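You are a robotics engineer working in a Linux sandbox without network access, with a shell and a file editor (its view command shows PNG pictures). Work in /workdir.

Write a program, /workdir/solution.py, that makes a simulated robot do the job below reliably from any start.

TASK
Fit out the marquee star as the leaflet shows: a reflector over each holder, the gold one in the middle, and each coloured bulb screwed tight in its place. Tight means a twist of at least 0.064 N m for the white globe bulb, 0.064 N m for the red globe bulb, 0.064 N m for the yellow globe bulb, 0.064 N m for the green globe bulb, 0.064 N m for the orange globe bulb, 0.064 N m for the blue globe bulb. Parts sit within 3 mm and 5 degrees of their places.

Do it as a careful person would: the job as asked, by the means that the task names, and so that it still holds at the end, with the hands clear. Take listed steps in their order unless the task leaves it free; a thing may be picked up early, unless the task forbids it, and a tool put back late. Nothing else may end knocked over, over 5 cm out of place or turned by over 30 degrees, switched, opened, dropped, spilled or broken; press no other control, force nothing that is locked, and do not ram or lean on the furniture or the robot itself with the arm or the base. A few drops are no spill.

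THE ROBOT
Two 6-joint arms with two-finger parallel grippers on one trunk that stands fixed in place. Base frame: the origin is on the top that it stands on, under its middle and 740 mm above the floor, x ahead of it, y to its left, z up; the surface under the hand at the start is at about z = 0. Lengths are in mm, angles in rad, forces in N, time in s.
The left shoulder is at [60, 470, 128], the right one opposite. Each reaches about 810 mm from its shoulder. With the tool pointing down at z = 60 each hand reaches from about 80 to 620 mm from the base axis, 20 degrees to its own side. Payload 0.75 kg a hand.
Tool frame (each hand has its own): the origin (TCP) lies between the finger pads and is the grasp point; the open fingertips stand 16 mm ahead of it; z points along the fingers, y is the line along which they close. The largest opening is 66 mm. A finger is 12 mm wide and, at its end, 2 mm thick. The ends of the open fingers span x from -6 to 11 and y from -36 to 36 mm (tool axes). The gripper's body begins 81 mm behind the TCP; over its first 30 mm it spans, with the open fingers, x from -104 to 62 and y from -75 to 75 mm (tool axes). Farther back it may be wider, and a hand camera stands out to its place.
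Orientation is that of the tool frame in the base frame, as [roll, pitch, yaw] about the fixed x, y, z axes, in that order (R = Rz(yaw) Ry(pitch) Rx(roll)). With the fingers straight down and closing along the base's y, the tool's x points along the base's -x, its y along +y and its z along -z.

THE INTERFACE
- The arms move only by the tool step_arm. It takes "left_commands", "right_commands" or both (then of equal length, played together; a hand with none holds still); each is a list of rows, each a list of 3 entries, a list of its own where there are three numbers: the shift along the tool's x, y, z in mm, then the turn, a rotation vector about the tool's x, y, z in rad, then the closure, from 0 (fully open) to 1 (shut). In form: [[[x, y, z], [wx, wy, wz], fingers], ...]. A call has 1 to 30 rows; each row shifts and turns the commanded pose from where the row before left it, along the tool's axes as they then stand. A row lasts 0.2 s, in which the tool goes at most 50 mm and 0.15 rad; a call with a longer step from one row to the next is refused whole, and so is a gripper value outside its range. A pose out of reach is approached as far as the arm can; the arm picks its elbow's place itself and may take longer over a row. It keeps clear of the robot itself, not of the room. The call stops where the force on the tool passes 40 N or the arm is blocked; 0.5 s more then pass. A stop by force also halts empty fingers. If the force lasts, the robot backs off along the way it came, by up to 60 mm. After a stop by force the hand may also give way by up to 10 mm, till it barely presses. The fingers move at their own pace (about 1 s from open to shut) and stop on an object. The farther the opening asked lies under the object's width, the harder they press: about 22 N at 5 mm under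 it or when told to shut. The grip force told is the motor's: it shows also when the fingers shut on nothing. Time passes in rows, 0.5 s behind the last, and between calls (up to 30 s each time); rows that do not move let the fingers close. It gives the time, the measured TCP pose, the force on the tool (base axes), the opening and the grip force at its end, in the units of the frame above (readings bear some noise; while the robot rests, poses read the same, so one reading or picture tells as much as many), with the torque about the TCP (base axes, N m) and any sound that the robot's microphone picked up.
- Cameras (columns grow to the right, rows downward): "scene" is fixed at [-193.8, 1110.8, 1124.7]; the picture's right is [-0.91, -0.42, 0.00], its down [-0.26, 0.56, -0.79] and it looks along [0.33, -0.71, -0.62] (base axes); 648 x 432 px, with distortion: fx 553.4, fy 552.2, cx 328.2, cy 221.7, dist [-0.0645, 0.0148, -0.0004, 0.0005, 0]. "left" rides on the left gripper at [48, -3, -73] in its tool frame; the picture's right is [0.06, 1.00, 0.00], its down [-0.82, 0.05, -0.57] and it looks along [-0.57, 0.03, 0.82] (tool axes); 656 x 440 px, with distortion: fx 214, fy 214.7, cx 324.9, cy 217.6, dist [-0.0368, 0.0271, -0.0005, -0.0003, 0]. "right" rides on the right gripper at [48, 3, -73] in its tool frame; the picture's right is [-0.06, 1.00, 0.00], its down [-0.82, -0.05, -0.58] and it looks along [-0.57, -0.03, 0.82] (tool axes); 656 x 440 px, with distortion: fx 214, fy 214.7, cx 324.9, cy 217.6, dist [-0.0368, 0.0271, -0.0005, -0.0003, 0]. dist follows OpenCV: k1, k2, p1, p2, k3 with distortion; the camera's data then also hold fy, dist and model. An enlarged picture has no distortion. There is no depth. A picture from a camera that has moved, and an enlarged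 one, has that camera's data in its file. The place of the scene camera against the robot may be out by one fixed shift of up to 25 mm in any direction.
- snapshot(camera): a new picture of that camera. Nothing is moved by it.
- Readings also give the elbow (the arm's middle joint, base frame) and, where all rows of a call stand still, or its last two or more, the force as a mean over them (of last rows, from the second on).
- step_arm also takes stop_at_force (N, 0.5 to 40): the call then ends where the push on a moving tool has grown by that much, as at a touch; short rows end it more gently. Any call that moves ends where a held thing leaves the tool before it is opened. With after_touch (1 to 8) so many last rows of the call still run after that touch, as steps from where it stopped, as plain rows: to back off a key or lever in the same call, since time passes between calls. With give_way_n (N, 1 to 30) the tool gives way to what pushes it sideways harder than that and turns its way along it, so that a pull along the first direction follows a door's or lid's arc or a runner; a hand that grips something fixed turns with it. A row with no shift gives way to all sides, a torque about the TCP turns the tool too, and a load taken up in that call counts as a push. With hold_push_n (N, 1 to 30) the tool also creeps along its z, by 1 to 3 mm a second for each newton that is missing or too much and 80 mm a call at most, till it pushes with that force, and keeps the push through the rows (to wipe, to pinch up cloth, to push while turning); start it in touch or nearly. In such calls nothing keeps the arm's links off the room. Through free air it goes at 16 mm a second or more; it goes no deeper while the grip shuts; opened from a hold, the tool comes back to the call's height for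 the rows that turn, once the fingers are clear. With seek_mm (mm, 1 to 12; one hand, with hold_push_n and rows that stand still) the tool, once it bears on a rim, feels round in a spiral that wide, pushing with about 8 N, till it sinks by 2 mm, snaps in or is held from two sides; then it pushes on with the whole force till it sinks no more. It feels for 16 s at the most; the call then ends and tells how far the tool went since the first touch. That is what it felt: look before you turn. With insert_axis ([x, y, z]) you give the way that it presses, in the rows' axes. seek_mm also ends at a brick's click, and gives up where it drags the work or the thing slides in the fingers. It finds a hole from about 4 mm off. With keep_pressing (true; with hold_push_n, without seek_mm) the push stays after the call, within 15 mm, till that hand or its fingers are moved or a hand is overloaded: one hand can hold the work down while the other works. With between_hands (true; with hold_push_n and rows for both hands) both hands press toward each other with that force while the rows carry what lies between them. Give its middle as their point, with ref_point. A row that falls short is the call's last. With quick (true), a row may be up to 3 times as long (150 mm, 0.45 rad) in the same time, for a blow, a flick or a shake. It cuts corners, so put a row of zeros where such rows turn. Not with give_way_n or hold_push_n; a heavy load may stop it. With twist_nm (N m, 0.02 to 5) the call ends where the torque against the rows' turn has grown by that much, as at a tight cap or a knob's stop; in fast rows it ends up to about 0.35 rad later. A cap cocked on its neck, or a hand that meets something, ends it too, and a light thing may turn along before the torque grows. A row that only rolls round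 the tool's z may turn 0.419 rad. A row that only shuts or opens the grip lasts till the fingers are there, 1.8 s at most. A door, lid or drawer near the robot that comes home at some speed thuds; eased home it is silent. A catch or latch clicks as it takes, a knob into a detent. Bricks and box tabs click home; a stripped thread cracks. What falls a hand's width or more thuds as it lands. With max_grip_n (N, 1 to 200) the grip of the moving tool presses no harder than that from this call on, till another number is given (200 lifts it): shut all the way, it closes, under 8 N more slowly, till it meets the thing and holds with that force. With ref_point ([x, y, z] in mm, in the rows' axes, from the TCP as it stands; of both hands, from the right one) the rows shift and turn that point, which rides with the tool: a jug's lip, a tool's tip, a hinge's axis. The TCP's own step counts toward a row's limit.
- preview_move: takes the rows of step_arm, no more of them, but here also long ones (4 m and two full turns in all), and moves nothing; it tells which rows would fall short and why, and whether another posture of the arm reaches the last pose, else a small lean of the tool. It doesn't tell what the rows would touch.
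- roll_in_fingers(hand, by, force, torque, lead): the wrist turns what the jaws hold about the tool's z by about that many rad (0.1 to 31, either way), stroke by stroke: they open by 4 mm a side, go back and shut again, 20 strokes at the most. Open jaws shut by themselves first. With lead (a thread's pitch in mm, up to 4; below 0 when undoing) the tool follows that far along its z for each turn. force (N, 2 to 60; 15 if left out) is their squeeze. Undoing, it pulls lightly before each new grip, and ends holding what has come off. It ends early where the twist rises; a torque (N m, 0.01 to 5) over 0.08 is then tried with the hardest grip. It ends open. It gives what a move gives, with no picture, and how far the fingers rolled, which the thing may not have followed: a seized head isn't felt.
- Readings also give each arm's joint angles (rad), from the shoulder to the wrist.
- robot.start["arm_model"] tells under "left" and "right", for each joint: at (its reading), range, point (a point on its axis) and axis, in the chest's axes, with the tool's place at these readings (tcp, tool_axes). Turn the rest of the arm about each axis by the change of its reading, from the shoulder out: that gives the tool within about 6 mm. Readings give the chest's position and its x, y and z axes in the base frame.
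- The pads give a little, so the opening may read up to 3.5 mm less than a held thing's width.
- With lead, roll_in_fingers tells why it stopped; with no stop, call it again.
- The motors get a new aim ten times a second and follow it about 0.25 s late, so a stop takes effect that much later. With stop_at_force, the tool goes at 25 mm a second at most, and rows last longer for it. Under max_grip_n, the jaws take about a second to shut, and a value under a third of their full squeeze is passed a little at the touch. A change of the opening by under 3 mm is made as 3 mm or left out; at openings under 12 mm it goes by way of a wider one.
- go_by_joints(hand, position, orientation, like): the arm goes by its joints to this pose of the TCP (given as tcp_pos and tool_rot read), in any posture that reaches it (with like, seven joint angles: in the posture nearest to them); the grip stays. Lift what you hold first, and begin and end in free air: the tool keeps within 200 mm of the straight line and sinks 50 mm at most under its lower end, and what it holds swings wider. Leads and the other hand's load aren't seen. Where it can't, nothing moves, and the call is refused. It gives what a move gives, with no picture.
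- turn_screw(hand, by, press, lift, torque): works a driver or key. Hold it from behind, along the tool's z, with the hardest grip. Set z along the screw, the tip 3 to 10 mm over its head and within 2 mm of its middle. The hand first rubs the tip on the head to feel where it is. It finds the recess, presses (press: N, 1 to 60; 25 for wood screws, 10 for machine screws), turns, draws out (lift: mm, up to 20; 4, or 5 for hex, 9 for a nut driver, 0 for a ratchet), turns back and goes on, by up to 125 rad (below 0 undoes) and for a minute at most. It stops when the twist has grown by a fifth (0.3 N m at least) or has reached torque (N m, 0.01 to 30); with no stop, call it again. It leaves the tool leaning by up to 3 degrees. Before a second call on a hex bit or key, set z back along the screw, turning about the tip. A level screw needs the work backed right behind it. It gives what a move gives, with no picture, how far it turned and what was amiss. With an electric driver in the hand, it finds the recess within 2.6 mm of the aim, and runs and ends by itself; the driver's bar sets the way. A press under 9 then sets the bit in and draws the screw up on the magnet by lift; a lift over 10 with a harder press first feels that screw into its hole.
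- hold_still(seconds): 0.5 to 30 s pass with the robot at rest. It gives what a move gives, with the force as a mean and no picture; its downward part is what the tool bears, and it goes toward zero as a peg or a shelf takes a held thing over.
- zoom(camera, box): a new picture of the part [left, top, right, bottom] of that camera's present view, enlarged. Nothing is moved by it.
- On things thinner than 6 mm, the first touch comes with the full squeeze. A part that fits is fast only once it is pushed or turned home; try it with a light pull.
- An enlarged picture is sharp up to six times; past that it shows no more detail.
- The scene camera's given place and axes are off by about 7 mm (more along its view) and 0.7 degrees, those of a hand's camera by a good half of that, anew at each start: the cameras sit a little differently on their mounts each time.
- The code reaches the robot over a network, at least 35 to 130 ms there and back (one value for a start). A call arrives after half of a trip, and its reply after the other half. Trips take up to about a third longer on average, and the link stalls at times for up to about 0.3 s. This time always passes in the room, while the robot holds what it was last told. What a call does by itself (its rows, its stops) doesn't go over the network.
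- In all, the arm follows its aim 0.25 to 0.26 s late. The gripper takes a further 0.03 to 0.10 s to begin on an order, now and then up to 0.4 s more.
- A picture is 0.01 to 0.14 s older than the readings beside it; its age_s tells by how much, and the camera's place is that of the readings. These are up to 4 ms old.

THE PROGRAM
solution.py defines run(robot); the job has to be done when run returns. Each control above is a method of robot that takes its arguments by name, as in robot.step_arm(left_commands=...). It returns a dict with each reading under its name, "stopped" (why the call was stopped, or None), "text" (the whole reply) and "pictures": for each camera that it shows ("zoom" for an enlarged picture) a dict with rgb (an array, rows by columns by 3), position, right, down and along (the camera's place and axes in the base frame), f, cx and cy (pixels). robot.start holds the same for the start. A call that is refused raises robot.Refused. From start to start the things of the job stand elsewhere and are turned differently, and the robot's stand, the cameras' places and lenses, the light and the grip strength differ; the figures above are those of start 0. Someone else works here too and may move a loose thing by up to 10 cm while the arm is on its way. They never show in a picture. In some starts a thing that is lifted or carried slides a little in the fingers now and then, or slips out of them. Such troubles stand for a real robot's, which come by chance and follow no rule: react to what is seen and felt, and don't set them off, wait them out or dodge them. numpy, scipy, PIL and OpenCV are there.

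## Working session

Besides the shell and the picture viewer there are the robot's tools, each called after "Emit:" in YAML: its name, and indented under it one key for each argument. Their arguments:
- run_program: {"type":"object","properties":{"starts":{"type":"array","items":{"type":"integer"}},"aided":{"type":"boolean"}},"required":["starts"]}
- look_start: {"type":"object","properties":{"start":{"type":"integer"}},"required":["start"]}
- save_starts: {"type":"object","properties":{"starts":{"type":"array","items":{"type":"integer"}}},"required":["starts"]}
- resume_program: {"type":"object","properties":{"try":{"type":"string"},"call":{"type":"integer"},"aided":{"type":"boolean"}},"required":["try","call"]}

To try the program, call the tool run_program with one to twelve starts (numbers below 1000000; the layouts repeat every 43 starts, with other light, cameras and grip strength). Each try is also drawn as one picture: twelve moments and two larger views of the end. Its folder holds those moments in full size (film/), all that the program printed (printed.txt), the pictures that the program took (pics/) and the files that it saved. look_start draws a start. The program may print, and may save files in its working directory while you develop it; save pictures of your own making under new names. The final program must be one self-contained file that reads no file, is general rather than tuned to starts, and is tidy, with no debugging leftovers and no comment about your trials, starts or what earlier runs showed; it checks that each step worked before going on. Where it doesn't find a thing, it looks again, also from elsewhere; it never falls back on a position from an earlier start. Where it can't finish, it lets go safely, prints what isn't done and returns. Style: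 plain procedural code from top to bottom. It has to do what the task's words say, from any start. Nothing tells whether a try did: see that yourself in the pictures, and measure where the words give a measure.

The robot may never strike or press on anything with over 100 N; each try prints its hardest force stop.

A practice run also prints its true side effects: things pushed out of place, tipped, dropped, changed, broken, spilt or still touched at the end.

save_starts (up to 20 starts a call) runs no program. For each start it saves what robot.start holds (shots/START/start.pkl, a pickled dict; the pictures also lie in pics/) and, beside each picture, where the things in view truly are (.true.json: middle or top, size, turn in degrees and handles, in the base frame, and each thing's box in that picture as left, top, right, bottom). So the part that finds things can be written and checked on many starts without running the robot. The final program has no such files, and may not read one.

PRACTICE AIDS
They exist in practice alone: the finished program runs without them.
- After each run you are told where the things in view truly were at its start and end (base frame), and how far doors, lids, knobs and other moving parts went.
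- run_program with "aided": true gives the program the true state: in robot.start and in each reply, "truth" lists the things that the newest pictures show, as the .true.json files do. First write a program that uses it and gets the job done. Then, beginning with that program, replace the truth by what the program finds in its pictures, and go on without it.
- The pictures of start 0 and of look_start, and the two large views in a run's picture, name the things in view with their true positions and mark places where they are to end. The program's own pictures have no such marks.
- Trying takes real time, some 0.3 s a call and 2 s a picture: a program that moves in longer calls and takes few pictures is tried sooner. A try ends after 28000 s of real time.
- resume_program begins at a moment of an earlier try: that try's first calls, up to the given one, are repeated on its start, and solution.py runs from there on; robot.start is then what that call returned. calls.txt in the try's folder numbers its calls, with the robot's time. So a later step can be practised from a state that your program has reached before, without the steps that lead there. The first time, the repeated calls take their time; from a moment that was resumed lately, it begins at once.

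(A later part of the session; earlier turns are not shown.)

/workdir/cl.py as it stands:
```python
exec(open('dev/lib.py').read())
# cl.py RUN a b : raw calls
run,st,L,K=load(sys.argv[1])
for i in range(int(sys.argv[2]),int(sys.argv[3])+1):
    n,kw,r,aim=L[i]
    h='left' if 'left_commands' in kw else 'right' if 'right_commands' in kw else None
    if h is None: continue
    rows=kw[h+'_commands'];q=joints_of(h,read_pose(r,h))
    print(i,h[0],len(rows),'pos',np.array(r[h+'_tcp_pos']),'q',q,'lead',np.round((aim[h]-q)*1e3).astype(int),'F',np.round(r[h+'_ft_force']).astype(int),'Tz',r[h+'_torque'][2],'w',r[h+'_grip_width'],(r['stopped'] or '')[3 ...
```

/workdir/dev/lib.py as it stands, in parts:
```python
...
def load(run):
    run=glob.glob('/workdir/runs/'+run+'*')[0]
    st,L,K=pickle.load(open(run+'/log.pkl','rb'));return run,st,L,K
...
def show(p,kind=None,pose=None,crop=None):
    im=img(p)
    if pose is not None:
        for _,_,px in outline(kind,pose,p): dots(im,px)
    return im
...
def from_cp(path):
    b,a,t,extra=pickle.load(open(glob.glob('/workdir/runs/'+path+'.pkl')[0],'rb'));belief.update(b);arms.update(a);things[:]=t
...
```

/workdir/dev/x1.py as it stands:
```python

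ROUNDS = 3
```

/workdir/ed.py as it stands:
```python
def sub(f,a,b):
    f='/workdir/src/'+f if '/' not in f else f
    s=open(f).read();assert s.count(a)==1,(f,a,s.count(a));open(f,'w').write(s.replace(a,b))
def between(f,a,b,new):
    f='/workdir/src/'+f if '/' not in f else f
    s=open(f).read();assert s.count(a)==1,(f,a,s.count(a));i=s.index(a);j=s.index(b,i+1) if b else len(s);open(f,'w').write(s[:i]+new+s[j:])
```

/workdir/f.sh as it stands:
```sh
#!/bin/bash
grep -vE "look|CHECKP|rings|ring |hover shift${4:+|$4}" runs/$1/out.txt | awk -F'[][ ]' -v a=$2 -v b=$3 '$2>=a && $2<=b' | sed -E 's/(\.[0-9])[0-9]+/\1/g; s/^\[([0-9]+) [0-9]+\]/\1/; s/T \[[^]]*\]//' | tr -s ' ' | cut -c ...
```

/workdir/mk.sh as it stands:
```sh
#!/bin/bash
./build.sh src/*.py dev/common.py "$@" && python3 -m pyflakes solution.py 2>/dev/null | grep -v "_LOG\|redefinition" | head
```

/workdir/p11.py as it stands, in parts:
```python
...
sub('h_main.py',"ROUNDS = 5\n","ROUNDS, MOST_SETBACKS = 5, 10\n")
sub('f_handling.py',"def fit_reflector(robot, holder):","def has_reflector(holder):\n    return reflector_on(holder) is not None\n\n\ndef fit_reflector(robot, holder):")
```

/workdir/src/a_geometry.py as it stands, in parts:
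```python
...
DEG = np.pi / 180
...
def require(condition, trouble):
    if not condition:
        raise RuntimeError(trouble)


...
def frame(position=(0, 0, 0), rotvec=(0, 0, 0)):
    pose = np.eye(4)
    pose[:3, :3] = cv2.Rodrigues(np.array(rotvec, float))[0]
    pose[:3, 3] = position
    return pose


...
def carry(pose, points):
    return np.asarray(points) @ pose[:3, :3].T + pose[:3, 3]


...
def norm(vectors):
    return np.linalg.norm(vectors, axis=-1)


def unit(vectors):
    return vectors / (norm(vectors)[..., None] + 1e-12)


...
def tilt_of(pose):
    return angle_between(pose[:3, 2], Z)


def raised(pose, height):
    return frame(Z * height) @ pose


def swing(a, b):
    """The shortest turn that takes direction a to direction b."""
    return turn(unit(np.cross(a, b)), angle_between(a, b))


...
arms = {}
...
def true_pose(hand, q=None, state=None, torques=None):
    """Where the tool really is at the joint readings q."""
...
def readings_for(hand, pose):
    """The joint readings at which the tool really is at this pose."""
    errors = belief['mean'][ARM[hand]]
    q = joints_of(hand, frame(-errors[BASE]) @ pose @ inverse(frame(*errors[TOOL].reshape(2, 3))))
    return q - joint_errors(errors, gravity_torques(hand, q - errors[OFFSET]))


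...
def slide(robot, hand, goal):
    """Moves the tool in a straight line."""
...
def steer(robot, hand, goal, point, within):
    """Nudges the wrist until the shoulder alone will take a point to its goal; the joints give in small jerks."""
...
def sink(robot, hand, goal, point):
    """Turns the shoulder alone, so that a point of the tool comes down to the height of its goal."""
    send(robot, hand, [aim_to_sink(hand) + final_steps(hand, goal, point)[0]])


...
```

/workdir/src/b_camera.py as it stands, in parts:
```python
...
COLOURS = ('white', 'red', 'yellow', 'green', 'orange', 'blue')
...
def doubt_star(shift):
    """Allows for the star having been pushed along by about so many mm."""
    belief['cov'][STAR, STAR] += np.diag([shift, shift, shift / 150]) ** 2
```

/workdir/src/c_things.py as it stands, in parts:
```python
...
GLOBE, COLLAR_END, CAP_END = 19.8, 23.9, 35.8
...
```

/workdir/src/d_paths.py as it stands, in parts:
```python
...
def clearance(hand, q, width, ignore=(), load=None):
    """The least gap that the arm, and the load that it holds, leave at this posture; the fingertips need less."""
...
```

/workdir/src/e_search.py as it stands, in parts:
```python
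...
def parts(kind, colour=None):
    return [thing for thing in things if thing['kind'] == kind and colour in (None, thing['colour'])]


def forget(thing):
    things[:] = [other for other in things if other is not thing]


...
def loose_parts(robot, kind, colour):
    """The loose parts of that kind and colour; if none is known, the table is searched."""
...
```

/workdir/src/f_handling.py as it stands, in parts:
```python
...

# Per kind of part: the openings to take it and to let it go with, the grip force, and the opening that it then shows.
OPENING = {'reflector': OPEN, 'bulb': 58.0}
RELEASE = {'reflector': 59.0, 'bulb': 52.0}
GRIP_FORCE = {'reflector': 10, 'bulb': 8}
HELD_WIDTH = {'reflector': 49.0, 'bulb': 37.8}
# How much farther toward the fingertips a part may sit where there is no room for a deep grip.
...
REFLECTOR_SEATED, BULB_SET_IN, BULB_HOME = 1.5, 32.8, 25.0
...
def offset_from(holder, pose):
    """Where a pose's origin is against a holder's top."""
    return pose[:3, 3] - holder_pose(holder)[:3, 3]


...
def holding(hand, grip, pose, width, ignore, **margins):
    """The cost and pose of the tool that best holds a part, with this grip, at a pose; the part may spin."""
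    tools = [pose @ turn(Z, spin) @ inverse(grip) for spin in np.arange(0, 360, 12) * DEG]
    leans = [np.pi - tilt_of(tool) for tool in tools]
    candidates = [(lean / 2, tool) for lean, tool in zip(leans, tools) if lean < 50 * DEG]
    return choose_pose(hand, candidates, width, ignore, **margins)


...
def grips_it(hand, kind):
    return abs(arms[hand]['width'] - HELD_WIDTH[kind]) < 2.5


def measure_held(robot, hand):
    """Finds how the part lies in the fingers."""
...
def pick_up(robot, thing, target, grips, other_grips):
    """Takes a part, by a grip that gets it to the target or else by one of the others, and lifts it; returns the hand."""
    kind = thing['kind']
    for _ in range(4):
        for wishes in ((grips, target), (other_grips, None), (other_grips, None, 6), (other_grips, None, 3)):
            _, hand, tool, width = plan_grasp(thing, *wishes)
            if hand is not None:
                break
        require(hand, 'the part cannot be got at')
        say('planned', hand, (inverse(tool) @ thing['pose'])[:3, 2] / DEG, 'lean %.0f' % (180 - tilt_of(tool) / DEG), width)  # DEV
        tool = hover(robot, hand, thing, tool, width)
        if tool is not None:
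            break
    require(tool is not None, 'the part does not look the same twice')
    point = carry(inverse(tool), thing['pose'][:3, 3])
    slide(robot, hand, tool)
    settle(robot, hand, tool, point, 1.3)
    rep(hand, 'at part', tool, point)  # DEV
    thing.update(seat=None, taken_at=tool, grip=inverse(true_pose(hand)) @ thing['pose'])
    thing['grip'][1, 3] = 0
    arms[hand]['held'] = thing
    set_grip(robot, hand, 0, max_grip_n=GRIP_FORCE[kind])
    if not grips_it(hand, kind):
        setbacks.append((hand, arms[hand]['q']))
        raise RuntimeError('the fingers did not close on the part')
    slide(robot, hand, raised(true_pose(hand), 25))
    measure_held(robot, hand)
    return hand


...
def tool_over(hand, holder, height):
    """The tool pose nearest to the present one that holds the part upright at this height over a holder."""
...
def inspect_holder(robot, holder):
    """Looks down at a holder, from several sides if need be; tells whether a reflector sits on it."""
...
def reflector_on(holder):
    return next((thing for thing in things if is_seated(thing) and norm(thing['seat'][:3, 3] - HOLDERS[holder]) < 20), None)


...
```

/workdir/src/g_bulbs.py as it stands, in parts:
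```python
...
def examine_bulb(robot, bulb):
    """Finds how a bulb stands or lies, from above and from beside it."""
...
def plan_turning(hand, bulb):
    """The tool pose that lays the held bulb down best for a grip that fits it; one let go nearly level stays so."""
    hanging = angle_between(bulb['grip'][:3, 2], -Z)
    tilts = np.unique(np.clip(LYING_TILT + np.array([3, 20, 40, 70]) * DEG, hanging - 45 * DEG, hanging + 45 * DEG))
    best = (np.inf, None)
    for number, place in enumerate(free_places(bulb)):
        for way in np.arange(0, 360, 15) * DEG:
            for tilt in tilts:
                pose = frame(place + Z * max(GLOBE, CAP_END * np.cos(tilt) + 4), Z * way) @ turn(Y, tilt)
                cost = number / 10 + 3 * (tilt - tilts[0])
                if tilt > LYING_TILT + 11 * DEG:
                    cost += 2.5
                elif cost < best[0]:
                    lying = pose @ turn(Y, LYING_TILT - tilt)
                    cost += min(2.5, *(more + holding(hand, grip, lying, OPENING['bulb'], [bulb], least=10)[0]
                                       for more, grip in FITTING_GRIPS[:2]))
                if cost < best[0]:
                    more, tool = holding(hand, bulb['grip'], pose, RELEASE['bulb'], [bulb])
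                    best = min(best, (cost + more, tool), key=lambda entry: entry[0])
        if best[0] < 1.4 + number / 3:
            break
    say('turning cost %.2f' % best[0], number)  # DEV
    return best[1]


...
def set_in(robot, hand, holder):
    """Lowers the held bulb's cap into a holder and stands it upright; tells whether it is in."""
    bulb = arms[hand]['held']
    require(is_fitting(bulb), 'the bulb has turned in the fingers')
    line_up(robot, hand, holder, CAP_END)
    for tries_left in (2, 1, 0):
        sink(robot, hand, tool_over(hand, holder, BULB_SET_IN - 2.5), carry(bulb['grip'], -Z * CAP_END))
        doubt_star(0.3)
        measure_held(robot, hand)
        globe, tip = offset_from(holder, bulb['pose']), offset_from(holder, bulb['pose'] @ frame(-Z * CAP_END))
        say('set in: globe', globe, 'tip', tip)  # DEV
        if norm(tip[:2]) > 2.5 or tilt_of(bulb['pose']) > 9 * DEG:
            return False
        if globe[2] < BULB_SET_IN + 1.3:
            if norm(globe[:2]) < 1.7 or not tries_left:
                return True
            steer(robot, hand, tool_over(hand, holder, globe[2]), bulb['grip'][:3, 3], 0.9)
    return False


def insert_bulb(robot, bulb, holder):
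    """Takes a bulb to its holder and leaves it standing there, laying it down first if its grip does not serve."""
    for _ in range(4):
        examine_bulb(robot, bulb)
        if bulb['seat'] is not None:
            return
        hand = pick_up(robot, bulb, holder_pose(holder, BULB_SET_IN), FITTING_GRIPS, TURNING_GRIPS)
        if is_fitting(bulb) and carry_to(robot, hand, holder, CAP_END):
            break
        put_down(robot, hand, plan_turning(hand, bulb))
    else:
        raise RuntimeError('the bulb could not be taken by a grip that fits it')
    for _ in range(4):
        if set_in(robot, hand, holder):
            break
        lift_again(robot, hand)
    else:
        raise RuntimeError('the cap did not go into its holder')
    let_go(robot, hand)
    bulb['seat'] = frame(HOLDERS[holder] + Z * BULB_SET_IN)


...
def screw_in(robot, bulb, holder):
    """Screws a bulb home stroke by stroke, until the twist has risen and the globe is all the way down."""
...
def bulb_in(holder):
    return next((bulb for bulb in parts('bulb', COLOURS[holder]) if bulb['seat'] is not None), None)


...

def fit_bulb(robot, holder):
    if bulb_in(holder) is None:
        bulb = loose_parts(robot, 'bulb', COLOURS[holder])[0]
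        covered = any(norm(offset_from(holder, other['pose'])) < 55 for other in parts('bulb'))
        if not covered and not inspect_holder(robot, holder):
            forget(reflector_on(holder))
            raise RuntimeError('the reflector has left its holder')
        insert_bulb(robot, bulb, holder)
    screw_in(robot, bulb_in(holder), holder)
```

```bash
cd /workdir; ./f.sh 030_start19 228 312; python3 cl.py 030_start19 238 246 | cut -c1-200;  python3 cl.py 030_start19 290 312 | cut -c1-200
```

```text
230 refit 229 [123 132] 2
230 seated 0 [-0.2 -0.2 1.3] 0.2
233 globe on [ 92.4 -388.5 -33.3]
236 lies [ 448.8 -433.3 18.8] tilt 89 way 114 score 67
236 planned right [-42.5 38.3 0. ] lean 1 58.0
240 refit 239 score 39 turned 6.5
243 at part tcp [ 448.2 -434.1 17.0] miss [0.7 0.5 2.8] F [ 0.8 -0.2 2. ] w 58.0 0.1 
244 TROUBLE fit_bulb the fingers did not close on the part
247 === fit_bulb 0
266 spotted white [ 445.2 -436.4 20. ] 0.9
266 spotted red [ 415.1 -220.7 31. ] 0.6
266 spotted yellow [ 476.5 -364.1 43. ] 0.8
266 spotted green [ 475.5 -260.1 55. ] 0.6
266 spotted orange [ 283.5 -265.9 55. ] 0.7
266 spotted blue [ 281.2 -438.0 20. ] 0.8
269 refit 268 [122 132] 2
269 seated 0 [-0.3 -0.6 1.6] 0.2
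272 globe on [ 88.8 -390.2 -33.3]
275 lies [ 445.1 -434.9 18.0] tilt 88 way 113 score 65
275 planned right [-55.3 -0. -14.8] lean 14 58.0
278 refit 277 score 30 turned 3.5
280 at part tcp [ 444.6 -437.5 18.4] miss [0.1 1.2 0.4 ] F [ 1.2 -0.9 2.1] w 58.0 0.1 
284 refit 283 score 34 turned 1.4
284 grip [1.0 0.0 0.9 ] [-55.7 -0.8 -13. ] tilt 90.1
284 turning cost 1.2 0
288 put down tcp [ 439.5 -484.9 18.7] miss [1.9 0.4 1.0] F [0.4 0.8 5.9] w 37.2 7.5 
293 globe on [ 77.6 -445.5 -32.9 ]
296 lies [ 433.7 -490.5 20.4] tilt 64 way 132 score 54
296 planned right [-32.0 -0. -47.5 ] lean 30 58.0
300 refit 299 score 25 turned 0.4
302 at part tcp [ 433.9 -490.6 20.5] miss [-0.1 -0.1 0.2] F [-0.4 -0.9 1.5] w 58.2 0.0 
306 refit 305 score 26 turned 5.7
306 grip [-6.3 0.0 21.3] [-26.9 0.6 -50.5] tilt 58.6
307 TROUBLE fit_bulb the part has slipped out
310 === fit_bulb 2
240 r 4 pos [ 440.9 -438.1   23.4] q [ 0.05  0.5   1.69  0.07  1.   -1.26] lead [  9 -70 -74  -2 125   3] F [1 1 4] Tz 0.04 w 58.0 
241 r 1 pos [ 441.2 -437.5   22.1] q [ 0.05  0.5   1.69  0.08  1.   -1.26] lead [ 0 -6  3 -9  0  5] F [-1  0  2] Tz 0.03 w 58.0 
242 r 1 pos [ 442.  -437.2   21.7] q [ 0.05  0.5   1.69  0.08  0.99 -1.26] lead [-1 -6  1 -3  0 -2] F [1 0 2] Tz 0.05 w 58.0 
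243 r 1 pos [ 440.8 -437.    20.7] q [ 0.05  0.5   1.69  0.08  0.99 -1.26] lead [ 0 -6 -3 -1 -3  2] F [-1  0  3] Tz -0.02 w 35.0 
244 r 1 pos [ 440.8 -437.    20.7] q [ 0.05  0.5   1.69  0.08  0.99 -1.26] lead [ 0 -6 -3 -1 -3  2] F [0 0 4] Tz -0.02 w 35.0 
245 r 1 pos [ 440.8 -436.9   20.5] q [ 0.05  0.5   1.7   0.08  0.99 -1.26] lead [-1 -6 -4 -1 -1  2] F [0 0 2] Tz -0.05 w 58.0 
246 r 5 pos [ 441.3 -436.3   73.2] q [ 0.05  0.41  1.63  0.08  1.14 -1.25] lead [  -1   86   62    2 -153   -5] F [ 1  0 -4] Tz -0.04 w 58.0 
290 r 20 pos [ 431.8 -486.9   90.1] q [-0.07  0.36  1.64  0.05  1.18 -0.07] lead [  -80    71   -51   165    52 -2278] F [8 0 0] Tz -0.01 w 52.1 
293 r 16 pos [ 421.8 -511.    75.6] q [-0.35  0.31  1.84  0.52  1.01 -2.17] lead [ 280   11 -191 -476  165 2105] F [ 6 -2 -2] Tz 0.08 w 52.1 
296 r 1 pos [ 421.6 -510.6   75.6] q [-0.35  0.31  1.84  0.53  1.01 -2.18] lead [ -2 -37   3   3   0   0] F [ 5 -2 -3] Tz 0.03 w 58.2 
297 r 13 pos [ 421.  -501.    60.5] q [ 0.15  0.25  1.99 -0.64  0.77 -1.72] lead [-497   18 -148 1172  233 -462] F [0 0 3] Tz -0.09 w 58.2 
300 r 4 pos [ 422.4 -501.4   22. ] q [ 0.15  0.35  2.03 -0.75  0.67 -1.58] lead [   3 -101  -33  104   99 -139] F [1 0 3] Tz -0.05 w 58.2 
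301 r 1 pos [ 423.  -502.4   21.3] q [ 0.15  0.35  2.03 -0.76  0.67 -1.57] lead [ 3 -4  6 -3 -2 11] F [ 0 -1  2] Tz 0.07 w 58.2 
302 r 1 pos [ 422.7 -502.2   21. ] q [ 0.15  0.35  2.03 -0.77  0.67 -1.57] lead [ 2 -3  3 -6 -1  7] F [-2  0  3] Tz 0.02 w 37.8 
303 r 3 pos [ 423.  -502.4   45.7] q [ 0.15  0.29  2.01 -0.7   0.73 -1.66] lead [  2  60  25 -69 -60  96] F [ 1 -1 -5] Tz 0.07 w 35.6 
306 r 20 pos [353.4 -68.8 127.6] q [ 0.8   0.49  1.41  0.45  0.95 -0.94] lead [ -645  -230   590 -1147  -206  -728] F [-4 -2 -1] Tz -0.01 w 35.3 
307 r 1 pos [353.3 -68.7 127.2] q [ 0.8   0.49  1.41  0.45  0.94 -0.94] lead [  1  -1 -11   5   1   1] F [-2 -2  0] Tz -0.01 w 35.3 
308 r 1 pos [353.1 -68.2 127.1] q [ 0.8   0.49  1.41  0.45  0.95 -0.94] lead [ 3 -3 -7  0 -4  4] F [-4 -3  0] Tz -0.04 w 58.2 
309 r 1 pos [352.7 -68.1 131.5] q [ 0.8   0.48  1.4   0.45  0.96 -0.93] lead [  2   2   0   2 -15  -5] F [ 1  1 -3] Tz -0.07 w 58.2 
310 r 11 pos [ 262.9 -347.6  224.6] q [ 0.5  -0.27  1.84  0.05  1.48 -0.07] lead [ 298  711 -456  402 -515 -861] F [4 2 2] Tz -0.02 w 58.2 
311 l 10 pos [367.9  39.8 127. ] q [-0.95  0.68  1.03 -0.01  1.24  0.05] lead [ 640 -199   83   -2   90 1272] F [-5  8 -2] Tz 0.0 w 58.5 
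```

```bash
cd /workdir; ./f.sh 030_start19 410 437; echo; ./f.sh 030_start19 552 609 "line up"; echo;  ./f.sh 030_start19 775 790
```

```text
413 twist 0.2 at -0.7 [0.0 0.0 0.0 0.0 0.0 0.1 0.1 0.1 0.1 0.1 0.1 0.2 ]
413 stroke tcp [379.9 32.6 77.2] miss F [-2.4 3.6 3.5] w 37.8 12.1 
416 globe on [-0.1 -0.0 25.8]
417 === fit_bulb 3
420 refit 419 [118 130] 2
420 seated 3 [0.1 0.1 2.1] 0.1
424 globe on [ 184.6 -261.3 -0.5]
424 planned right [-32.0 0. -47.5 ] lean 34 58.0
428 refit 427 score 4 turned 0.9
429 at part tcp [ 474.4 -259.2 51.9] miss [-0.1 0.0 -1.9 ] F [1.6 0.8 2.5] w 58.0 0.1 
433 refit 432 score 29 turned 0.3
433 grip [1.7 0.1 3.9] [-31.7 -0.1 -47.6] tilt 0.7
436 refit 435 score 30 turned 18.0
436 grip [ 0.6 -0.1 4.9] [-44.8 -2.2 -35.5] tilt 18.0
436 TROUBLE fit_bulb the bulb has turned in the fingers

555 refit 554 score 29 turned 0.7
555 grip [-0.7 -0.0 0.6] [-32.4 -0.2 -47.2] tilt 0.7
558 refit 557 score 27 turned 0.6
558 grip [-0.5 -0.0 0.3] [-31.9 -0.0 -47.5] tilt 0.6
561 refit 560 score 25 turned 1.0
561 grip [-0.6 -0.0 0.5] [-31.2 0.2 -48.0] tilt 1.0
565 refit 564 score 23 turned 0.9
565 grip [-0.6 -0.0 0.5] [-31.8 -0.0 -47.6] tilt 0.5
570 refit 569 score 25 turned 0.8
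570 grip [-0.7 -0.0 0.5] [-32.5 -0.2 -47.1] tilt 1.1
573 refit 572 score 28 turned 11.1
573 grip [-2.2 -0.2 -1.8] [-39.1 -6.9 -41.2] tilt 12.2
573 set in: globe [-0.7 0.0 36.4] tip [ 1.2 -7.2 1.4]
576 refit 575 score 32 turned 0.5
576 grip [-2.1 -0.2 -1.9] [-38.7 -6.7 -41.6] tilt 11.7
579 refit 578 score 26 turned 0.9
579 grip [-2.1 -0.2 -1.9] [-38.1 -6.6 -42.2] tilt 0.9
587 refit 586 score 26 turned 1.5
587 grip [-2.1 -0.1 -1.9] [-37.0 -6.3 -43.2] tilt 2.9
590 refit 589 score 28 turned 2.1
590 grip [-2.1 -0.2 -2.0] [-38.4 -6.9 -41.8] tilt 1.9
593 refit 592 score 20 turned 1.5
593 grip [-8.1 -0.2 -2.5] [-38.3 -5.4 -42.1] tilt 1.8
593 set in: globe [-3.6 3.2 35.6] tip [-3.0 2.3 -0.1]
596 refit 595 score 29 turned 0.1
596 grip [-8.1 -0.2 -2.5] [-38.4 -5.3 -42.1] tilt 1.9
599 refit 598 score 26 turned 0.5
599 grip [-8.1 -0.2 -2.5] [-38.8 -5.4 -41.7] tilt 0.9
604 refit 603 score 25 turned 1.4
604 grip [-8.1 -0.2 -2.5] [-37.8 -5.1 -42.6] tilt 1.0
607 refit 606 score 21 turned 1.9
607 grip [-9.2 -0.2 -3.1] [-39.2 -4.7 -41.4] tilt 0.4
607 set in: globe [-0.4 1.3 35.7] tip [-0.2 1.1 -0.0]
608 TROUBLE fit_bulb the part has slipped out

776 refit 775 [121 136] 2
776 seated 1 [ 0.1 -0.0 1.2] 0.1
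779 globe on [ -19.9 -179.6 -19.5]
782 lies [ 416.4 -221.8 31.7] tilt 97 way 42 score 51
782 planned right [-42.5 -38.3 0. ] lean 7 58.0
786 refit 785 score 27 turned 1.7
787 at part tcp [ 416.1 -222.1 30.1] miss [ 0.6 -0.5 1.2] F [1.5 0.4 3. ] w 58.0 0.1 
788 TROUBLE fit_bulb the fingers did not close on the part
```

```bash
cd /workdir; cat dev/lib.py | head -60; cat cl.py
```

```text
import sys,pickle,glob,os
for f in sorted(glob.glob('/workdir/src/*.py')): exec(compile(open(f).read(),f,'exec'))
np.set_printoptions(precision=2,suppress=True,linewidth=220)
def load(run):
    run=glob.glob('/workdir/runs/'+run+'*')[0]
    st,L,K=pickle.load(open(run+'/log.pkl','rb'));return run,st,L,K
def data_of(run,L,i):
    k,p=list(L[i][2]['pictures'].items())[0]
    F=sorted((f for f in glob.glob(run+'/pics/*.png') if '/000_' not in f),key=lambda f:int(os.path.basename(f).split('_')[0]))
    f=F[-sum(len(l[2].get('pictures') or ()) for l in L[i:])];assert k in f,(f,k)
    return dict(p,rgb=cv2.imread(f)[...,::-1].copy())
def grid(ims,cols,out='/workdir/pics/m.png',scale=1):
    h=max(i.shape[0] for i in ims);w=max(i.shape[1] for i in ims);rows=-(-len(ims)//cols)
    W=np.zeros((h*rows,w*cols,3),np.uint8)
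    for k,i in enumerate(ims): W[h*(k//cols):h*(k//cols)+i.shape[0],w*(k%cols):w*(k%cols)+i.shape[1]]=i
    cv2.imwrite(out,cv2.resize(W,None,fx=scale,fy=scale,interpolation=cv2.INTER_AREA)[...,::-1])
def dots(im,px,col=(0,255,0),r=1):
    for u in px.reshape(-1,2):
        if np.isfinite(u).all() and abs(u).max()<3000: cv2.circle(im,(int(u[0]*16),int(u[1]*16)),int(16*r),col,-1,cv2.LINE_AA,4)
    return im
def img(p): return np.ascontiguousarray(np.clip(p['rgb'],0,255).astype(np.uint8))
class Fake:
    def __init__(s,st): s.start=st
    def go_by_joints(s,**k): return s.start
def restore(run,L,k):
    """k = keep record from kp -> pictures"""
    for h in HANDS: arms[h]['mount']=k[3][h]
    belief['mean']=k[4].copy();P=[]
    for m in k[2]:
        p=as_picture(data_of(run,L,m['call']),m['hand'],m['zoom']);p.update(m);P.append(p)
    return P
def show(p,kind=None,pose=None,crop=None):
    im=img(p)
    if pose is not None:
        for _,_,px in outline(kind,pose,p): dots(im,px)
    return im
def say(*a): pass
def kp(*a): pass
def rep(*a): pass
def from_cp(path):
    b,a,t,extra=pickle.load(open(glob.glob('/workdir/runs/'+path+'.pkl')[0],'rb'));belief.update(b);arms.update(a);things[:]=t
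def kl(*a): pass
def restore_look(run,L,K,call):
    k=[k for k in K if k[1]=='look' and k[2][0]['call']==call][0]
    p=restore(run,L,k)[0];belief['cov']=k[5].copy();things[:]=k[6];return p
def show_marks(p,k=1):
    im=cv2.resize(np.clip(255*(p['rgb']/255)**.7,0,255).astype(np.uint8),None,fx=k,fy=k,interpolation=cv2.INTER_CUBIC)
    for sh,(kind,c) in zip(masked_for(p),landmarks(p['pose'][:3,3],belief['mean'])):
        px=project(p,c).reshape(-1,2)
        if len(px): dots(im,(px[in_view(sh,px)]+.5)*k-.5,r=.5*k)
    return im
for _h in HANDS: arms.setdefault(_h,{"q":np.zeros(6),"width":66.0})
def unpack(p):
    return dict(p,rgb=cv2.GaussianBlur(cv2.imdecode(p['rgb'],1).astype(np.float32),(0,0),0.6+0.1*p['zoom'])+1,clear=cv2.imdecode(p['clear'],0))
def stem_crop(p,poses,name,half=110,k=2):
    im=np.clip(255*(p['rgb']/255)**.6,0,255).astype(np.uint8);c=np.nan_to_num(project(p,carry(poses[0],-Z*28)),nan=300)
    M=np.float32([[k,0,k*(half-c[0])+.5],[0,k,k*(half*.8-c[1])+.5]]);im=cv2.warpAffine(im,M,(2*k*half,int(1.6*k*half)),flags=cv2.INTER_CUBIC)
    for pose,col in zip(poses,((0,255,0),(255,0,255))):
        for _,_,px in outline('bulb',pose,p): dots(im,px*k+M[:,2],col,1.6)
    cv2.putText(im,name,(4,im.shape[0]-6),0,.8,(0,255,255),2);return im
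exec(open('dev/lib.py').read())
# cl.py RUN a b : raw calls
run,st,L,K=load(sys.argv[1])
for i in range(int(sys.argv[2]),int(sys.argv[3])+1):
    n,kw,r,aim=L[i]
    h='left' if 'left_commands' in kw else 'right' if 'right_commands' in kw else None
    if h is None: continue
    rows=kw[h+'_commands'];q=joints_of(h,read_pose(r,h))
    print(i,h[0],len(rows),'pos',np.array(r[h+'_tcp_pos']),'q',q,'lead',np.round((aim[h]-q)*1e3).astype(int),'F',np.round(r[h+'_ft_force']).astype(int),'Tz',r[h+'_torque'][2],'w',r[h+'_grip_width'],(r['stopped'] or '')[30:70])
```

```bash
cd /workdir; cat > t76.py <<'E'
exec(open('dev/lib.py').read())
for rn in sorted(glob.glob('runs/028*')+glob.glob('runs/030*')):
    run,st,L,K=load(rn[5:]+'/..'[:0]) if False else (rn,*pickle.load(open(rn+'/log.pkl','rb')))
    out={8:[],10:[],14:[]}
    for i,(n,kw,r,aim) in enumerate(L):
        if 'max_grip_n' in kw:
            h='left' if 'left_commands' in kw else 'right'
            ws=[]
            for j in range(i,len(L)):
                rr=L[j][2]
                if h+'_grip_width' not in rr: continue
                k2=L[j][1].get(h+'_commands')
                if k2 and k2[-1][2]<0.9: break
                ws.append(rr[h+'_grip_width'])
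            out[kw['max_grip_n']].append((ws[0],min(ws),r[h+'_grasp_force'],i))
    print(rn[5:],*['| %d: '%k+('%.1f-%.1f F%.1f-%.1f'%(np.percentile([o[0] for o in v],20),max(o[0] for o in v),min(o[2] for o in v),max(o[2] for o in v)) if v else '')+''.join(' (%d:%.1f>%.1f)'%(o[3],o[0],o[1]) for o in v if o[1]<np.median([o[0] for o in v])-1.3) for k,v in out.items()])
E
python3 t76.py
```

```text
028_start10 | 8: 37.7-41.6 F4.9-9.2 (214:35.9>35.9) (459:36.4>36.4) | 10: 49.1-49.7 F8.9-10.0 (75:47.8>47.8) | 14: 37.7-38.0 F11.2-13.6 (294:37.2>36.4) (516:36.4>36.4) (987:38.0>36.4)
028_start11 | 8:  | 10: 48.1-49.7 F8.2-9.5 | 14: 
028_start12 | 8: 37.8-38.8 F5.1-9.2 (587:36.4>36.4) | 10: 48.3-49.7 F8.9-9.6 | 14: 37.8-38.1 F11.3-13.4 (521:36.4>36.0) (653:37.4>36.0) (769:37.1>36.4)
028_start13 | 8:  | 10:  | 14: 
028_start15 | 8: 37.8-38.4 F5.0-8.8 | 10: 48.0-49.6 F8.1-8.9 | 14: 37.8-38.1 F11.5-15.0 (376:36.6>36.3) (394:37.8>36.3) (493:37.8>36.0)
028_start18 | 8: 37.7-38.6 F5.8-8.2 | 10: 48.5-49.6 F9.9-10.7 | 14: 37.8-38.0 F11.8-13.1 (507:36.5>36.1)
028_start2 | 8: 37.9-38.4 F6.1-7.6 | 10: 49.0-49.7 F7.6-8.8 | 14: 37.9-38.2 F11.5-13.7 (662:37.0>36.5)
028_start3 | 8: 37.9-38.2 F6.0-7.3 | 10: 48.8-49.6 F8.7-9.7 | 14: 37.6-37.9 F12.7-14.4 (515:37.5>36.1) (876:37.6>36.4)
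028_start44 | 8: 37.2-38.8 F4.8-8.9 (615:34.1>34.1) (681:37.8>36.0) | 10: 48.4-49.3 F8.4-9.3 | 14: 37.8-38.1 F10.5-13.2 (305:37.8>36.3) (397:37.8>36.0)
028_start7 | 8: 36.6-38.7 F4.5-8.8 (731:36.0>35.4) (822:36.6>36.3) (934:36.6>36.3) | 10: 49.2-49.5 F8.0-9.7 (201:48.0>48.0) | 14: 37.8-38.1 F11.1-12.7 (333:37.8>36.0) (1016:37.8>36.3)
028_start8 | 8: 37.0-38.9 F5.6-8.4 (274:36.0>36.0) | 10: 48.3-49.7 F8.5-9.4 (150:49.4>13.9) | 14: 37.9-37.9 F11.0-13.0 (598:37.9>36.2) (863:37.7>36.2) (985:37.2>36.2)
028_start9 | 8: 37.5-39.0 F6.1-8.0 (210:37.0>35.9) (827:36.8>35.9) | 10: 48.0-49.5 F9.4-10.7 | 14: 37.8-38.2 F11.7-12.5
030_start11 | 8: 37.9-38.5 F4.6-9.6 | 10: 49.1-49.7 F9.0-9.4 | 14: 37.7-38.2 F10.9-12.4 (942:38.0>35.9)
030_start13 | 8: 37.2-38.2 F5.4-9.0 (765:37.4>35.6) (969:36.9>36.4) | 10: 48.6-49.4 F8.0-9.0 | 14: 37.7-38.2 F11.0-12.9 (317:36.7>36.4) (865:37.2>36.1) (1048:37.7>36.1)
030_start17 | 8: 37.9-39.6 F4.9-8.9 | 10: 48.5-49.6 F8.8-10.1 | 14: 37.7-38.2 F10.9-13.4 (456:36.0>35.9) (666:36.4>36.0)
030_start19 | 8: 36.1-38.4 F5.4-8.4 (243:35.0>35.0) (302:37.8>35.3) (551:37.8>35.0) (646:36.1>35.8) (787:35.0>35.0) (823:35.8>35.0) (984:36.4>36.4) | 10: 49.0-49.6 F7.6-8.7 (96:48.4>47.9) | 14: 37.8-38.1 F11.8-15.6
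030_start20 | 8: 37.2-39.0 F6.3-6.9 (274:35.5>35.1) (849:36.3>36.3) (970:37.8>35.9) | 10: 48.0-49.5 F7.9-9.0 | 14: 37.8-38.2 F11.2-13.6 (407:36.7>36.3)
030_start21 | 8: 37.8-39.4 F5.1-8.5 | 10: 48.3-49.6 F7.9-9.0 | 14: 37.7-38.1 F11.1-15.1
030_start22 | 8: 37.5-38.9 F5.0-8.1 (832:35.6>35.2) | 10: 49.0-49.7 F7.2-8.8 (198:48.3>48.1) | 14: 37.7-38.2 F11.6-14.6
030_start23 | 8: 37.0-39.4 F5.1-8.5 (493:36.3>36.3) | 10: 49.3-49.4 F8.9-9.2 | 14: 37.8-38.2 F11.2-12.9 (447:37.8>36.3) (784:37.6>36.2) (932:37.8>35.8)
030_start4 | 8:  | 10:  | 14: 
030_start5 | 8: 37.3-38.7 F5.4-8.0 (972:36.7>36.5) (1101:36.8>36.1) | 10: 49.3-49.5 F8.0-8.3 | 14: 37.8-38.0 F11.3-14.2 (632:37.1>35.9) (908:37.8>35.9)
```

```bash
cd /workdir; ./f.sh 030_start5 215 345 "refit|globe on|at part"; echo; ./f.sh 030_start5 690 830 "refit|globe on|at part"; echo; ./f.sh 030_start23 475 600 "refit|globe on|at part"
```

```text
216 grip [-0.0 -0.1 8.8] [-43.7 -1.1 -36.9] tilt 8.8
216 put on tcp [283.0 1.5 37.9] miss [ 2.7 0.7 -2.7] F [-0.7 0.5 3.4] w 49.5 8.5 
216 offset [ -1.6 -0.3 -13.5 ] tilt 8.8
220 seated 3 [-0.6 1.0 0.3] 0.2
220 === fit_bulb 0
224 seated 0 [-0.2 -0.6 1.4] 0.2
230 lies [ 443.2 -446.9 20.2] tilt 89 way -55 score 65
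230 planned right [-51.3 20.7 -14.8] lean 16 58.0
239 grip [-0.3 -0.0 0.7 ] [-50.2 21.6 -17.0] tilt 87.1
239 turning cost 3.8 8
243 put down tcp [ 432.3 -483.8 18.7] miss [ 3.2 -0.9 1.0] F [-0.2 0. 3.9] w 37.2 4.4 
251 lies [ 429.6 -486.5 20.9] tilt 89 way -41 score 63
251 planned right [-51.3 20.7 -14.8] lean 16 58.0
261 grip [ 0.2 -0.0 -0.5 ] [-50.3 21.4 -16.9 ] tilt 87.1
261 turning cost 4.0 9
265 put down tcp [ 434.0 -484.9 19.7] miss [1.5 0.1 0.0] F [ 1.2 -0.5 4.9] w 37.2 5.1 
273 lies [ 429.6 -493.5 20.7] tilt 89 way -31 score 59
273 planned right [-51.3 -20.7 -14.8] lean 15 58.0
282 grip [ 1.4 0.0 -0.2] [-52.3 -20.1 -11.9] tilt 92.0
282 turning cost 4.0 8
286 put down tcp [ 433.4 -484.0 20.2] miss [ 2.1 -0.8 -0.4] F [ 1.3 -0.6 5.2] w 37.4 6.1 
294 lies [ 441.4 -477.1 20.3] tilt 89 way -29 score 41
294 planned right [-51.3 20.7 -14.8] lean 16 58.0
303 grip [1.1 0.0 0.4] [-50.7 20.7 -16.6] tilt 87.6
303 turning cost 4.0 8
307 put down tcp [ 433.6 -485.3 20.0] miss [ 1.9 0.5 -0.2] F [ 2.9 -0.7 4.4] w 38.0 5.8 
309 TROUBLE fit_bulb the bulb could not be taken by a grip that fits it
310 === fit_bulb 0
313 seated 0 [ 0.0 -0.1 1.2 ] 0.2
319 lies [ 436.3 -484.6 20.4 ] tilt 89 way -30 score 44
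319 planned right [-51.3 20.7 -14.8] lean 16 58.0
328 grip [ 0.4 0.0 -1.1] [-50.3 21.8 -16.6] tilt 87.7
328 turning cost 4.1 9
332 put down tcp [ 433.3 -483.7 20.1] miss [ 2.3 -1.0 -0.3] F [ 1.5 -1. 5.1] w 37.3 6.2 
340 lies [ 432.5 -491.0 21.4] tilt 89 way -15 score 59
340 planned right [-55.3 0. -14.8] lean 14 58.0

697 twist 0.3 at -0.6 [ 0.0 0.0 -0.0 0. -0. 0.0 0.0 0.0 0.0 0.1 0.1 0.3]
697 stroke tcp [286.0 -94.7 73.1] miss F [-2.8 -4.8 3.1] w 36.7 13.2 
701 === fit_bulb 1
704 seated 1 [-0.0 0.2 1.2] 0.1
710 lies [ 367.2 -198.3 30.5] tilt 130 way 12 score 63
710 planned right [-36.8 -33.2 28.6] lean 11 58.0
719 grip [ 1.3 -0.3 1.4] [-36.5 -32.7 29.5] tilt 130.4
719 turning cost 3.9 8
723 put down tcp [ 313.0 -206.2 29.4] miss [1.4 1.5 1.5] F [1.5 0.1 3.1] w 37.1 7.2 
730 star moved [-1.0 -0.5 0. ] [ 5 21 0 5 3 39] [ 9 21 2 5 27 40]
731 lies [ 311.4 -200.9 30.7] tilt 89 way 75 score 71
731 planned right [-53.1 21.4 0. ] lean 1 58.0
740 grip [ 1.2 0.0 -0.2] [-52.5 22.5 -4.0] tilt 85.2
740 turning cost 5.2 12
744 put down tcp [ 315.1 -207.6 31.2] miss [-0.5 2.9 -0.2] F [0.7 1.6 5.3] w 37.8 6.8 
752 lies [ 317.8 -214.3 30.6] tilt 93 way 90 score 62
752 planned right [-51.3 20.7 -14.8] lean 19 58.0
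762 grip [ 2.9 -0.1 0.1 ] [-50.2 22.1 -16.3] tilt 90.3
762 turning cost 4.0 8
766 put down tcp [ 312.5 -206.9 30.8] miss [2.0 2.3 0.1] F [-0.5 0.9 5.6] w 38.0 7.1 
774 lies [ 310.5 -204.7 30.9] tilt 90 way 90 score 71
774 planned right [-51.3 20.7 -14.8] lean 17 58.0
783 grip [1.3 0.0 0.7] [-50.5 21.0 -16.7] tilt 87.8
783 turning cost 3.9 8
787 put down tcp [ 314.1 -206.9 30.5] miss [0.4 2.2 0.4] F [0.1 0.6 5.6] w 38.4 7.2 
789 TROUBLE fit_bulb the bulb could not be taken by a grip that fits it
790 === fit_bulb 1
793 seated 1 [-0.7 -1. 1.2] 0.5
799 lies [ 319.7 -204.9 30.8 ] tilt 91 way 89 score 68
799 planned right [-57.3 -0. 0. ] lean 5 58.0
816 grip [ 3.9 -0.0 6.9] [-57.2 0.2 -3.3] tilt 87.3
816 turning cost 0.8 0
820 put down tcp [ 313.1 -207.2 31.1] miss [ 1.4 2.5 -0.1] F [0.5 0.1 5.8] w 38.1 8.2 
828 lies [ 309.0 -215.5 31.6] tilt 63 way 147 score 50
828 planned right [-29.0 13.5 -47.5 ] lean 33 58.0

475 twist 0.2 at -0.3 [ 0.0 0.0 0.0 0.0 0.0 0.0 -0. 0.0 0.1 0.1 0.1 0.2]
475 stroke tcp [435.0 -48.8 74.3] miss F [6.7 6.5 8.3] w 36.3 12.8 
479 === fit_bulb 3
482 seated 3 [0.5 0.0 1.1] 0.1
488 lies [ 454.7 -186.4 30.7 ] tilt 129 way 89 score 56
488 planned right [-36.8 -33.2 28.6] lean 12 58.0
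497 grip [ 1.9 -0.2 -0.8] [-37.9 -31.8 28.7] tilt 129.7
497 turning cost 6.3 15
501 put down tcp [ 432.4 -210.8 30.4] miss [0.5 0.4 0.5] F [-2.4 -4. 3.6] w 36.3 4.9 
509 lies [ 433.3 -212.0 30.1] tilt 128 way 79 score 51
509 planned right [-46.0 -18.5 28.6] lean 11 58.0
519 grip [ 0.3 0.1 -0.2] [-45.3 -19.4 29.1] tilt 129.0
519 turning cost 3.6 7
523 put down tcp [ 431.1 -210.2 30.7 ] miss [ 1.8 -0.1 0.3 ] F [-0.3 -0.1 6.2] w 37.4 6.8 
531 lies [ 421.8 -205.5 31.0] tilt 90 way 90 score 64
531 planned right [-51.3 -20.7 -14.8] lean 17 58.0
540 grip [ 0.3 0.1 -0.1] [-50.3 -20.4 -18.0] tilt 87.4
540 turning cost 4.0 9
544 put down tcp [ 433.2 -212.2 31.1] miss [-0.2 1.8 -0.1] F [0.1 0. 4.6] w 37.9 6.9 
552 lies [ 439.3 -211.9 31.0] tilt 92 way 89 score 49
552 planned right [-51.3 -20.7 -14.8] lean 18 58.0
564 grip [2.3 0.0 3.6] [-50.0 -19.2 -20.3 ] tilt 87.0
564 turning cost 0.9 0
569 put down tcp [ 432.4 -210.7 31.4] miss [ 0.5 0.3 -0.4] F [-0.4 0.6 7.1] w 39.4 6.7 
571 TROUBLE fit_bulb the bulb could not be taken by a grip that fits it
572 === fit_bulb 3
575 seated 3 [ 0.2 -0.2 1.4] 0.1
581 lies [ 433.5 -208.3 32.0] tilt 63 way -75 score 45
581 planned right [-32.0 -0. -47.5 ] lean 29 58.0
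590 grip [3.4 0.1 1.4] [-32.4 1.2 -47.1] tilt 63.8
593 grip [3.4 0.1 1.6] [-32.6 1.1 -47.1 ] tilt 0.3
593 line up [ -1.4 -3.5 -18.6] aside 2.0
596 grip [3.4 0.2 1.5] [-31.7 1.3 -47.7 ] tilt 0.8
596 line up [ 0.1 0.4 -5.9] aside 1.4
```

```bash
cd /workdir; cat ed.py; ls runs/030_start5 | head -40; cat > t77.py <<'E'
exec(open('dev/lib.py').read())
import time
def say(*a): print(*a)
src=open('src/g_bulbs.py').read()
for cp,colour,pos,gp,ga in (('030_start5/cp_221','white',[430,-490,20],[0.2,0,-0.5],[-50.3,21.4,-16.9]),('030_start5/cp_702','red',[313,-205,30],[1.2,0,-0.2],[-52.5,22.5,-4.0]),('030_start23/cp_480','green',[433,-210,30],[1.9,-0.2,-0.8],[-37.9,-31.8,28.7]),('030_start23/cp_480','green',[433,-210,30],[0.3,0.1,-0.1],[-50.3,-20.4,-18.0])):
  for least in (8,4):
    exec(src.replace("more, tool = holding(hand, bulb['grip'], pose, RELEASE['bulb'], [bulb])","more, tool = holding(hand, bulb['grip'], pose, RELEASE['bulb'], [bulb], least=%d)"%least))
    from_cp(cp)
    b=parts('bulb',colour)[0];b['pose']=frame(pos);b['grip']=frame(gp)@swing(Z,unit(np.array(ga)))
    t=time.time();tool=plan_turning('right',b);p=tool@b['grip'];print(cp,least,p[:3,3],tilt_of(p)/DEG,'lean',180-tilt_of(tool)/DEG,'gap',clearance('right',readings_for('right',tool),52,[b]),time.time()-t)
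E
ls runs/030_start23 | grep cp_; python3 t77.py
```

```text
def sub(f,a,b):
    f='/workdir/src/'+f if '/' not in f else f
    s=open(f).read();assert s.count(a)==1,(f,a,s.count(a));open(f,'w').write(s.replace(a,b))
def between(f,a,b,new):
    f='/workdir/src/'+f if '/' not in f else f
    s=open(f).read();assert s.count(a)==1,(f,a,s.count(a));i=s.index(a);j=s.index(b,i+1) if b else len(s);open(f,'w').write(s[:i]+new+s[j:])
calls.txt
cp_1085.pkl
cp_118.pkl
cp_1219.pkl
cp_147.pkl
cp_172.pkl
cp_197.pkl
cp_220.pkl
cp_310.pkl
cp_463.pkl
cp_574.pkl
cp_701.pkl
cp_790.pkl
cp_91.pkl
cp_956.pkl
film
film.png
log.pkl
out.txt
pics
printed.txt
solution.py
cp_1103.pkl
cp_115.pkl
cp_148.pkl
cp_176.pkl
cp_200.pkl
cp_228.pkl
cp_356.pkl
cp_479.pkl
cp_572.pkl
cp_704.pkl
cp_82.pkl
cp_825.pkl
cp_981.pklTraceback (most recent call last):
  File "/workdir/t77.py", line 8, in <module>
    from_cp(cp)
    ~~~~~~~^^^^
  File "<string>", line 41, in from_cp
IndexError: list index out of range
```

```bash
cd /workdir; sed -i 's/cp_221/cp_220/; s/cp_702/cp_701/; s/cp_480/cp_479/g' t77.py; python3 t77.py
```

```text
turning cost 4.23 9
030_start5/cp_220 8 [ 435.44 -484.91   19.8 ] 84.00000000001205 lean 11.218625643761868 gap 8.440092068383553 13.797692775726318
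turning cost 1.58 1
030_start5/cp_220 4 [ 435.44 -484.91   19.8 ] 67.00000000004866 lean 5.888435188816828 gap 7.2156857336263265 2.0092520713806152
turning cost 4.10 9
030_start5/cp_701 8 [ 314.51 -204.73   31.  ] 84.00000000001205 lean 2.147972440378396 gap 8.471632583457733 13.70931887626648
turning cost 1.81 2
030_start5/cp_701 4 [ 314.51 -204.73   31.  ] 67.00000000004866 lean 21.86431495579319 gap 6.78777194102117 2.7913687229156494
turning cost 4.12 9
030_start23/cp_479 8 [ 432.89 -210.56   31.  ] 84.00000000001204 lean 44.99900899200054 gap 8.772906183645581 4.793565273284912
turning cost 4.12 9
030_start23/cp_479 4 [ 432.89 -210.56   31.  ] 84.00000000001204 lean 44.99900899200054 gap 8.772906183645581 4.5222086906433105
turning cost 4.13 9
030_start23/cp_479 8 [ 432.89 -210.56   31.  ] 84.00000000001205 lean 12.48825908618656 gap 9.160580541744647 14.479304552078247
turning cost 1.55 1
030_start23/cp_479 4 [ 432.89 -210.56   31.  ] 67.00000000004866 lean 4.989394690501939 gap 7.6772425935202016 1.7992348670959473
```

```bash
cd /workdir; cp -r src src_030; python3 - <<'E'
from ed import *
sub('g_bulbs.py',"more, tool = holding(hand, bulb['grip'], pose, RELEASE['bulb'], [bulb])","more, tool = holding(hand, bulb['grip'], pose, RELEASE['bulb'], [bulb], least=5)")
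sub('f_handling.py',"and the opening that it then shows.","and the openings that it can then show.")
sub('f_handling.py',"HELD_WIDTH = {'reflector': 49.0, 'bulb': 37.8}","HELD_WIDTH = {'reflector': (44, 53), 'bulb': (31, 43)}")
sub('f_handling.py',"return abs(arms[hand]['width'] - HELD_WIDTH[kind]) < 2.5","return HELD_WIDTH[kind][0] < arms[hand]['width'] < HELD_WIDTH[kind][1]")
sub('f_handling.py',"""    slide(robot, hand, raised(true_pose(hand), 25))
    measure_held(robot, hand)
    return hand""","""    slide(robot, hand, raised(true_pose(hand), 25))
    measure_held(robot, hand)
    require(thing['grip'][2, 3] < 14, 'the part has slid to the fingertips')
    return hand""")
between('g_bulbs.py',"    for tries_left in (2, 1, 0):","def insert_bulb",'''    for higher, aside in ((0.1, 1.7), (0.7, 1.7), (1.3, 3)):
        before = bulb['grip']
        sink(robot, hand, tool_over(hand, holder, BULB_SET_IN - 2.5), carry(before, -Z * CAP_END))
        doubt_star(0.3)
        measure_held(robot, hand)
        globe, tip = offset_from(holder, bulb['pose']), offset_from(holder, bulb['pose'] @ frame(-Z * CAP_END))
        say('set in: globe', globe, 'tip', tip)  # DEV
        on_rim = globe[2] > BULB_SET_IN + 2 and norm(bulb['grip'][:3, 3] - before[:3, 3]) > 2
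        if on_rim or norm(tip[:2]) > 2.5 or tilt_of(bulb['pose']) > 9 * DEG:
            return False
        if globe[2] < BULB_SET_IN + higher and norm(globe[:2]) < aside:
            return True
        if globe[2] < BULB_SET_IN + 1.8 and norm(globe[:2]) >= 1.7:
            steer(robot, hand, tool_over(hand, holder, globe[2]), bulb['grip'][:3, 3], 0.9)
    return False


''')
between('g_bulbs.py',"def fit_bulb(robot, holder):","",'''def bulbs_over(holder):
    return [bulb for bulb in parts('bulb') if norm(offset_from(holder, bulb['pose'])) < 55]


def check_reflector(robot, holder):
    """Makes sure that a reflector is still on its holder; where it does not show, a stray bulb may hide it."""
    if bulbs_over(holder) or inspect_holder(robot, holder):
        return
    for other, colour in enumerate(COLOURS):
        if bulb_in(other) is None and not bulbs_over(holder):
            examine_bulb(robot, loose_parts(robot, 'bulb', colour)[0])
    if not bulbs_over(holder):
        forget(reflector_on(holder))
    raise RuntimeError('the reflector does not show on its holder')


def fit_bulb(robot, holder):
    if bulb_in(holder) is None:
        bulb = loose_parts(robot, 'bulb', COLOURS[holder])[0]
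        check_reflector(robot, holder)
        require(all(other is bulb for other in bulbs_over(holder)), 'another bulb is in the way')
        insert_bulb(robot, bulb, holder)
    screw_in(robot, bulb_in(holder), holder)
''')
E
grep -n "HOLDERS\b.*=\|HOLDER_Z\|RIM_Z\|FACE_Z" src/b_camera.py | head; python3 - <<'E'
import re,glob,numpy as np
num=lambda s:[float(x) for x in re.findall(r'-?\d+\.\d*',s)]
R={'fit_reflector':[],'fit_bulb':[]}
for f in glob.glob('/workdir/runs/028*/out.txt')+glob.glob('/workdir/runs/030*/out.txt'):
    kind=None;fresh=False
    for l in open(f):
        if '===' in l: kind=l.split('===')[1].split()[0]
        if 'at part' in l: fresh=True
        if fresh and '] grip' in l: R[kind].append(num(l.split('grip')[1])[2]);fresh=False
for k,v in R.items(): print(k,len(v),np.sort(v)[-14:],np.percentile(v,[5,50]))
E
```

```text
212:FACE_Z, RIM_Z, HOLDER_Z, MAT_Z, RACK_Z = 36.8, 40.7, 51.7, 11.2, 26.0
217:HOLDERS = np.vstack([np.zeros(3), heading(np.arange(5) * FIFTH) * 81.8]) + Z * HOLDER_Z
257:    of_star = ((star_edge, wall_edges(STAR_CORNERS, over_star, FACE_Z, RIM_Z, 16)),
330:    ground = np.dstack([*(np.mgrid[:300, :400] * cell + corner[:, None, None]), np.full((300, 400), FACE_Z)])
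383:    spots = np.array([[r, side, FACE_Z] for r in (104, 108, 120, 124, 128, 132) for side in (-1.5, 1.5)])
fit_reflector 120 [ 8.03  8.12  8.73  9.02  9.18  9.46  9.48  9.87 10.3  10.49 10.75 11.08
 11.37 12.51] [2.6425 5.675 ]
fit_bulb 202 [ 4.87  5.24  5.29  5.32  5.69  6.23  6.4   6.41  6.49  6.73  6.93  7.31
 10.57 21.33] [-0.8055  1.39  ]
```

```bash
cd /workdir; python3 - <<'E'
from ed import *
sub('f_handling.py',"require(thing['grip'][2, 3] < 14, 'the part has slid to the fingertips')","require(thing['grip'][2, 3] - point[2] < 10, 'the part has slid to the fingertips')")
E
./mk.sh dev/x1.py; python3 -c "import ast;ast.parse(open('solution.py').read())"; df -h /workdir | tail -1; du -sh runs
```

```text
/dev/vda        252G  9.0G   73G  11% /
7.0G	runs
```

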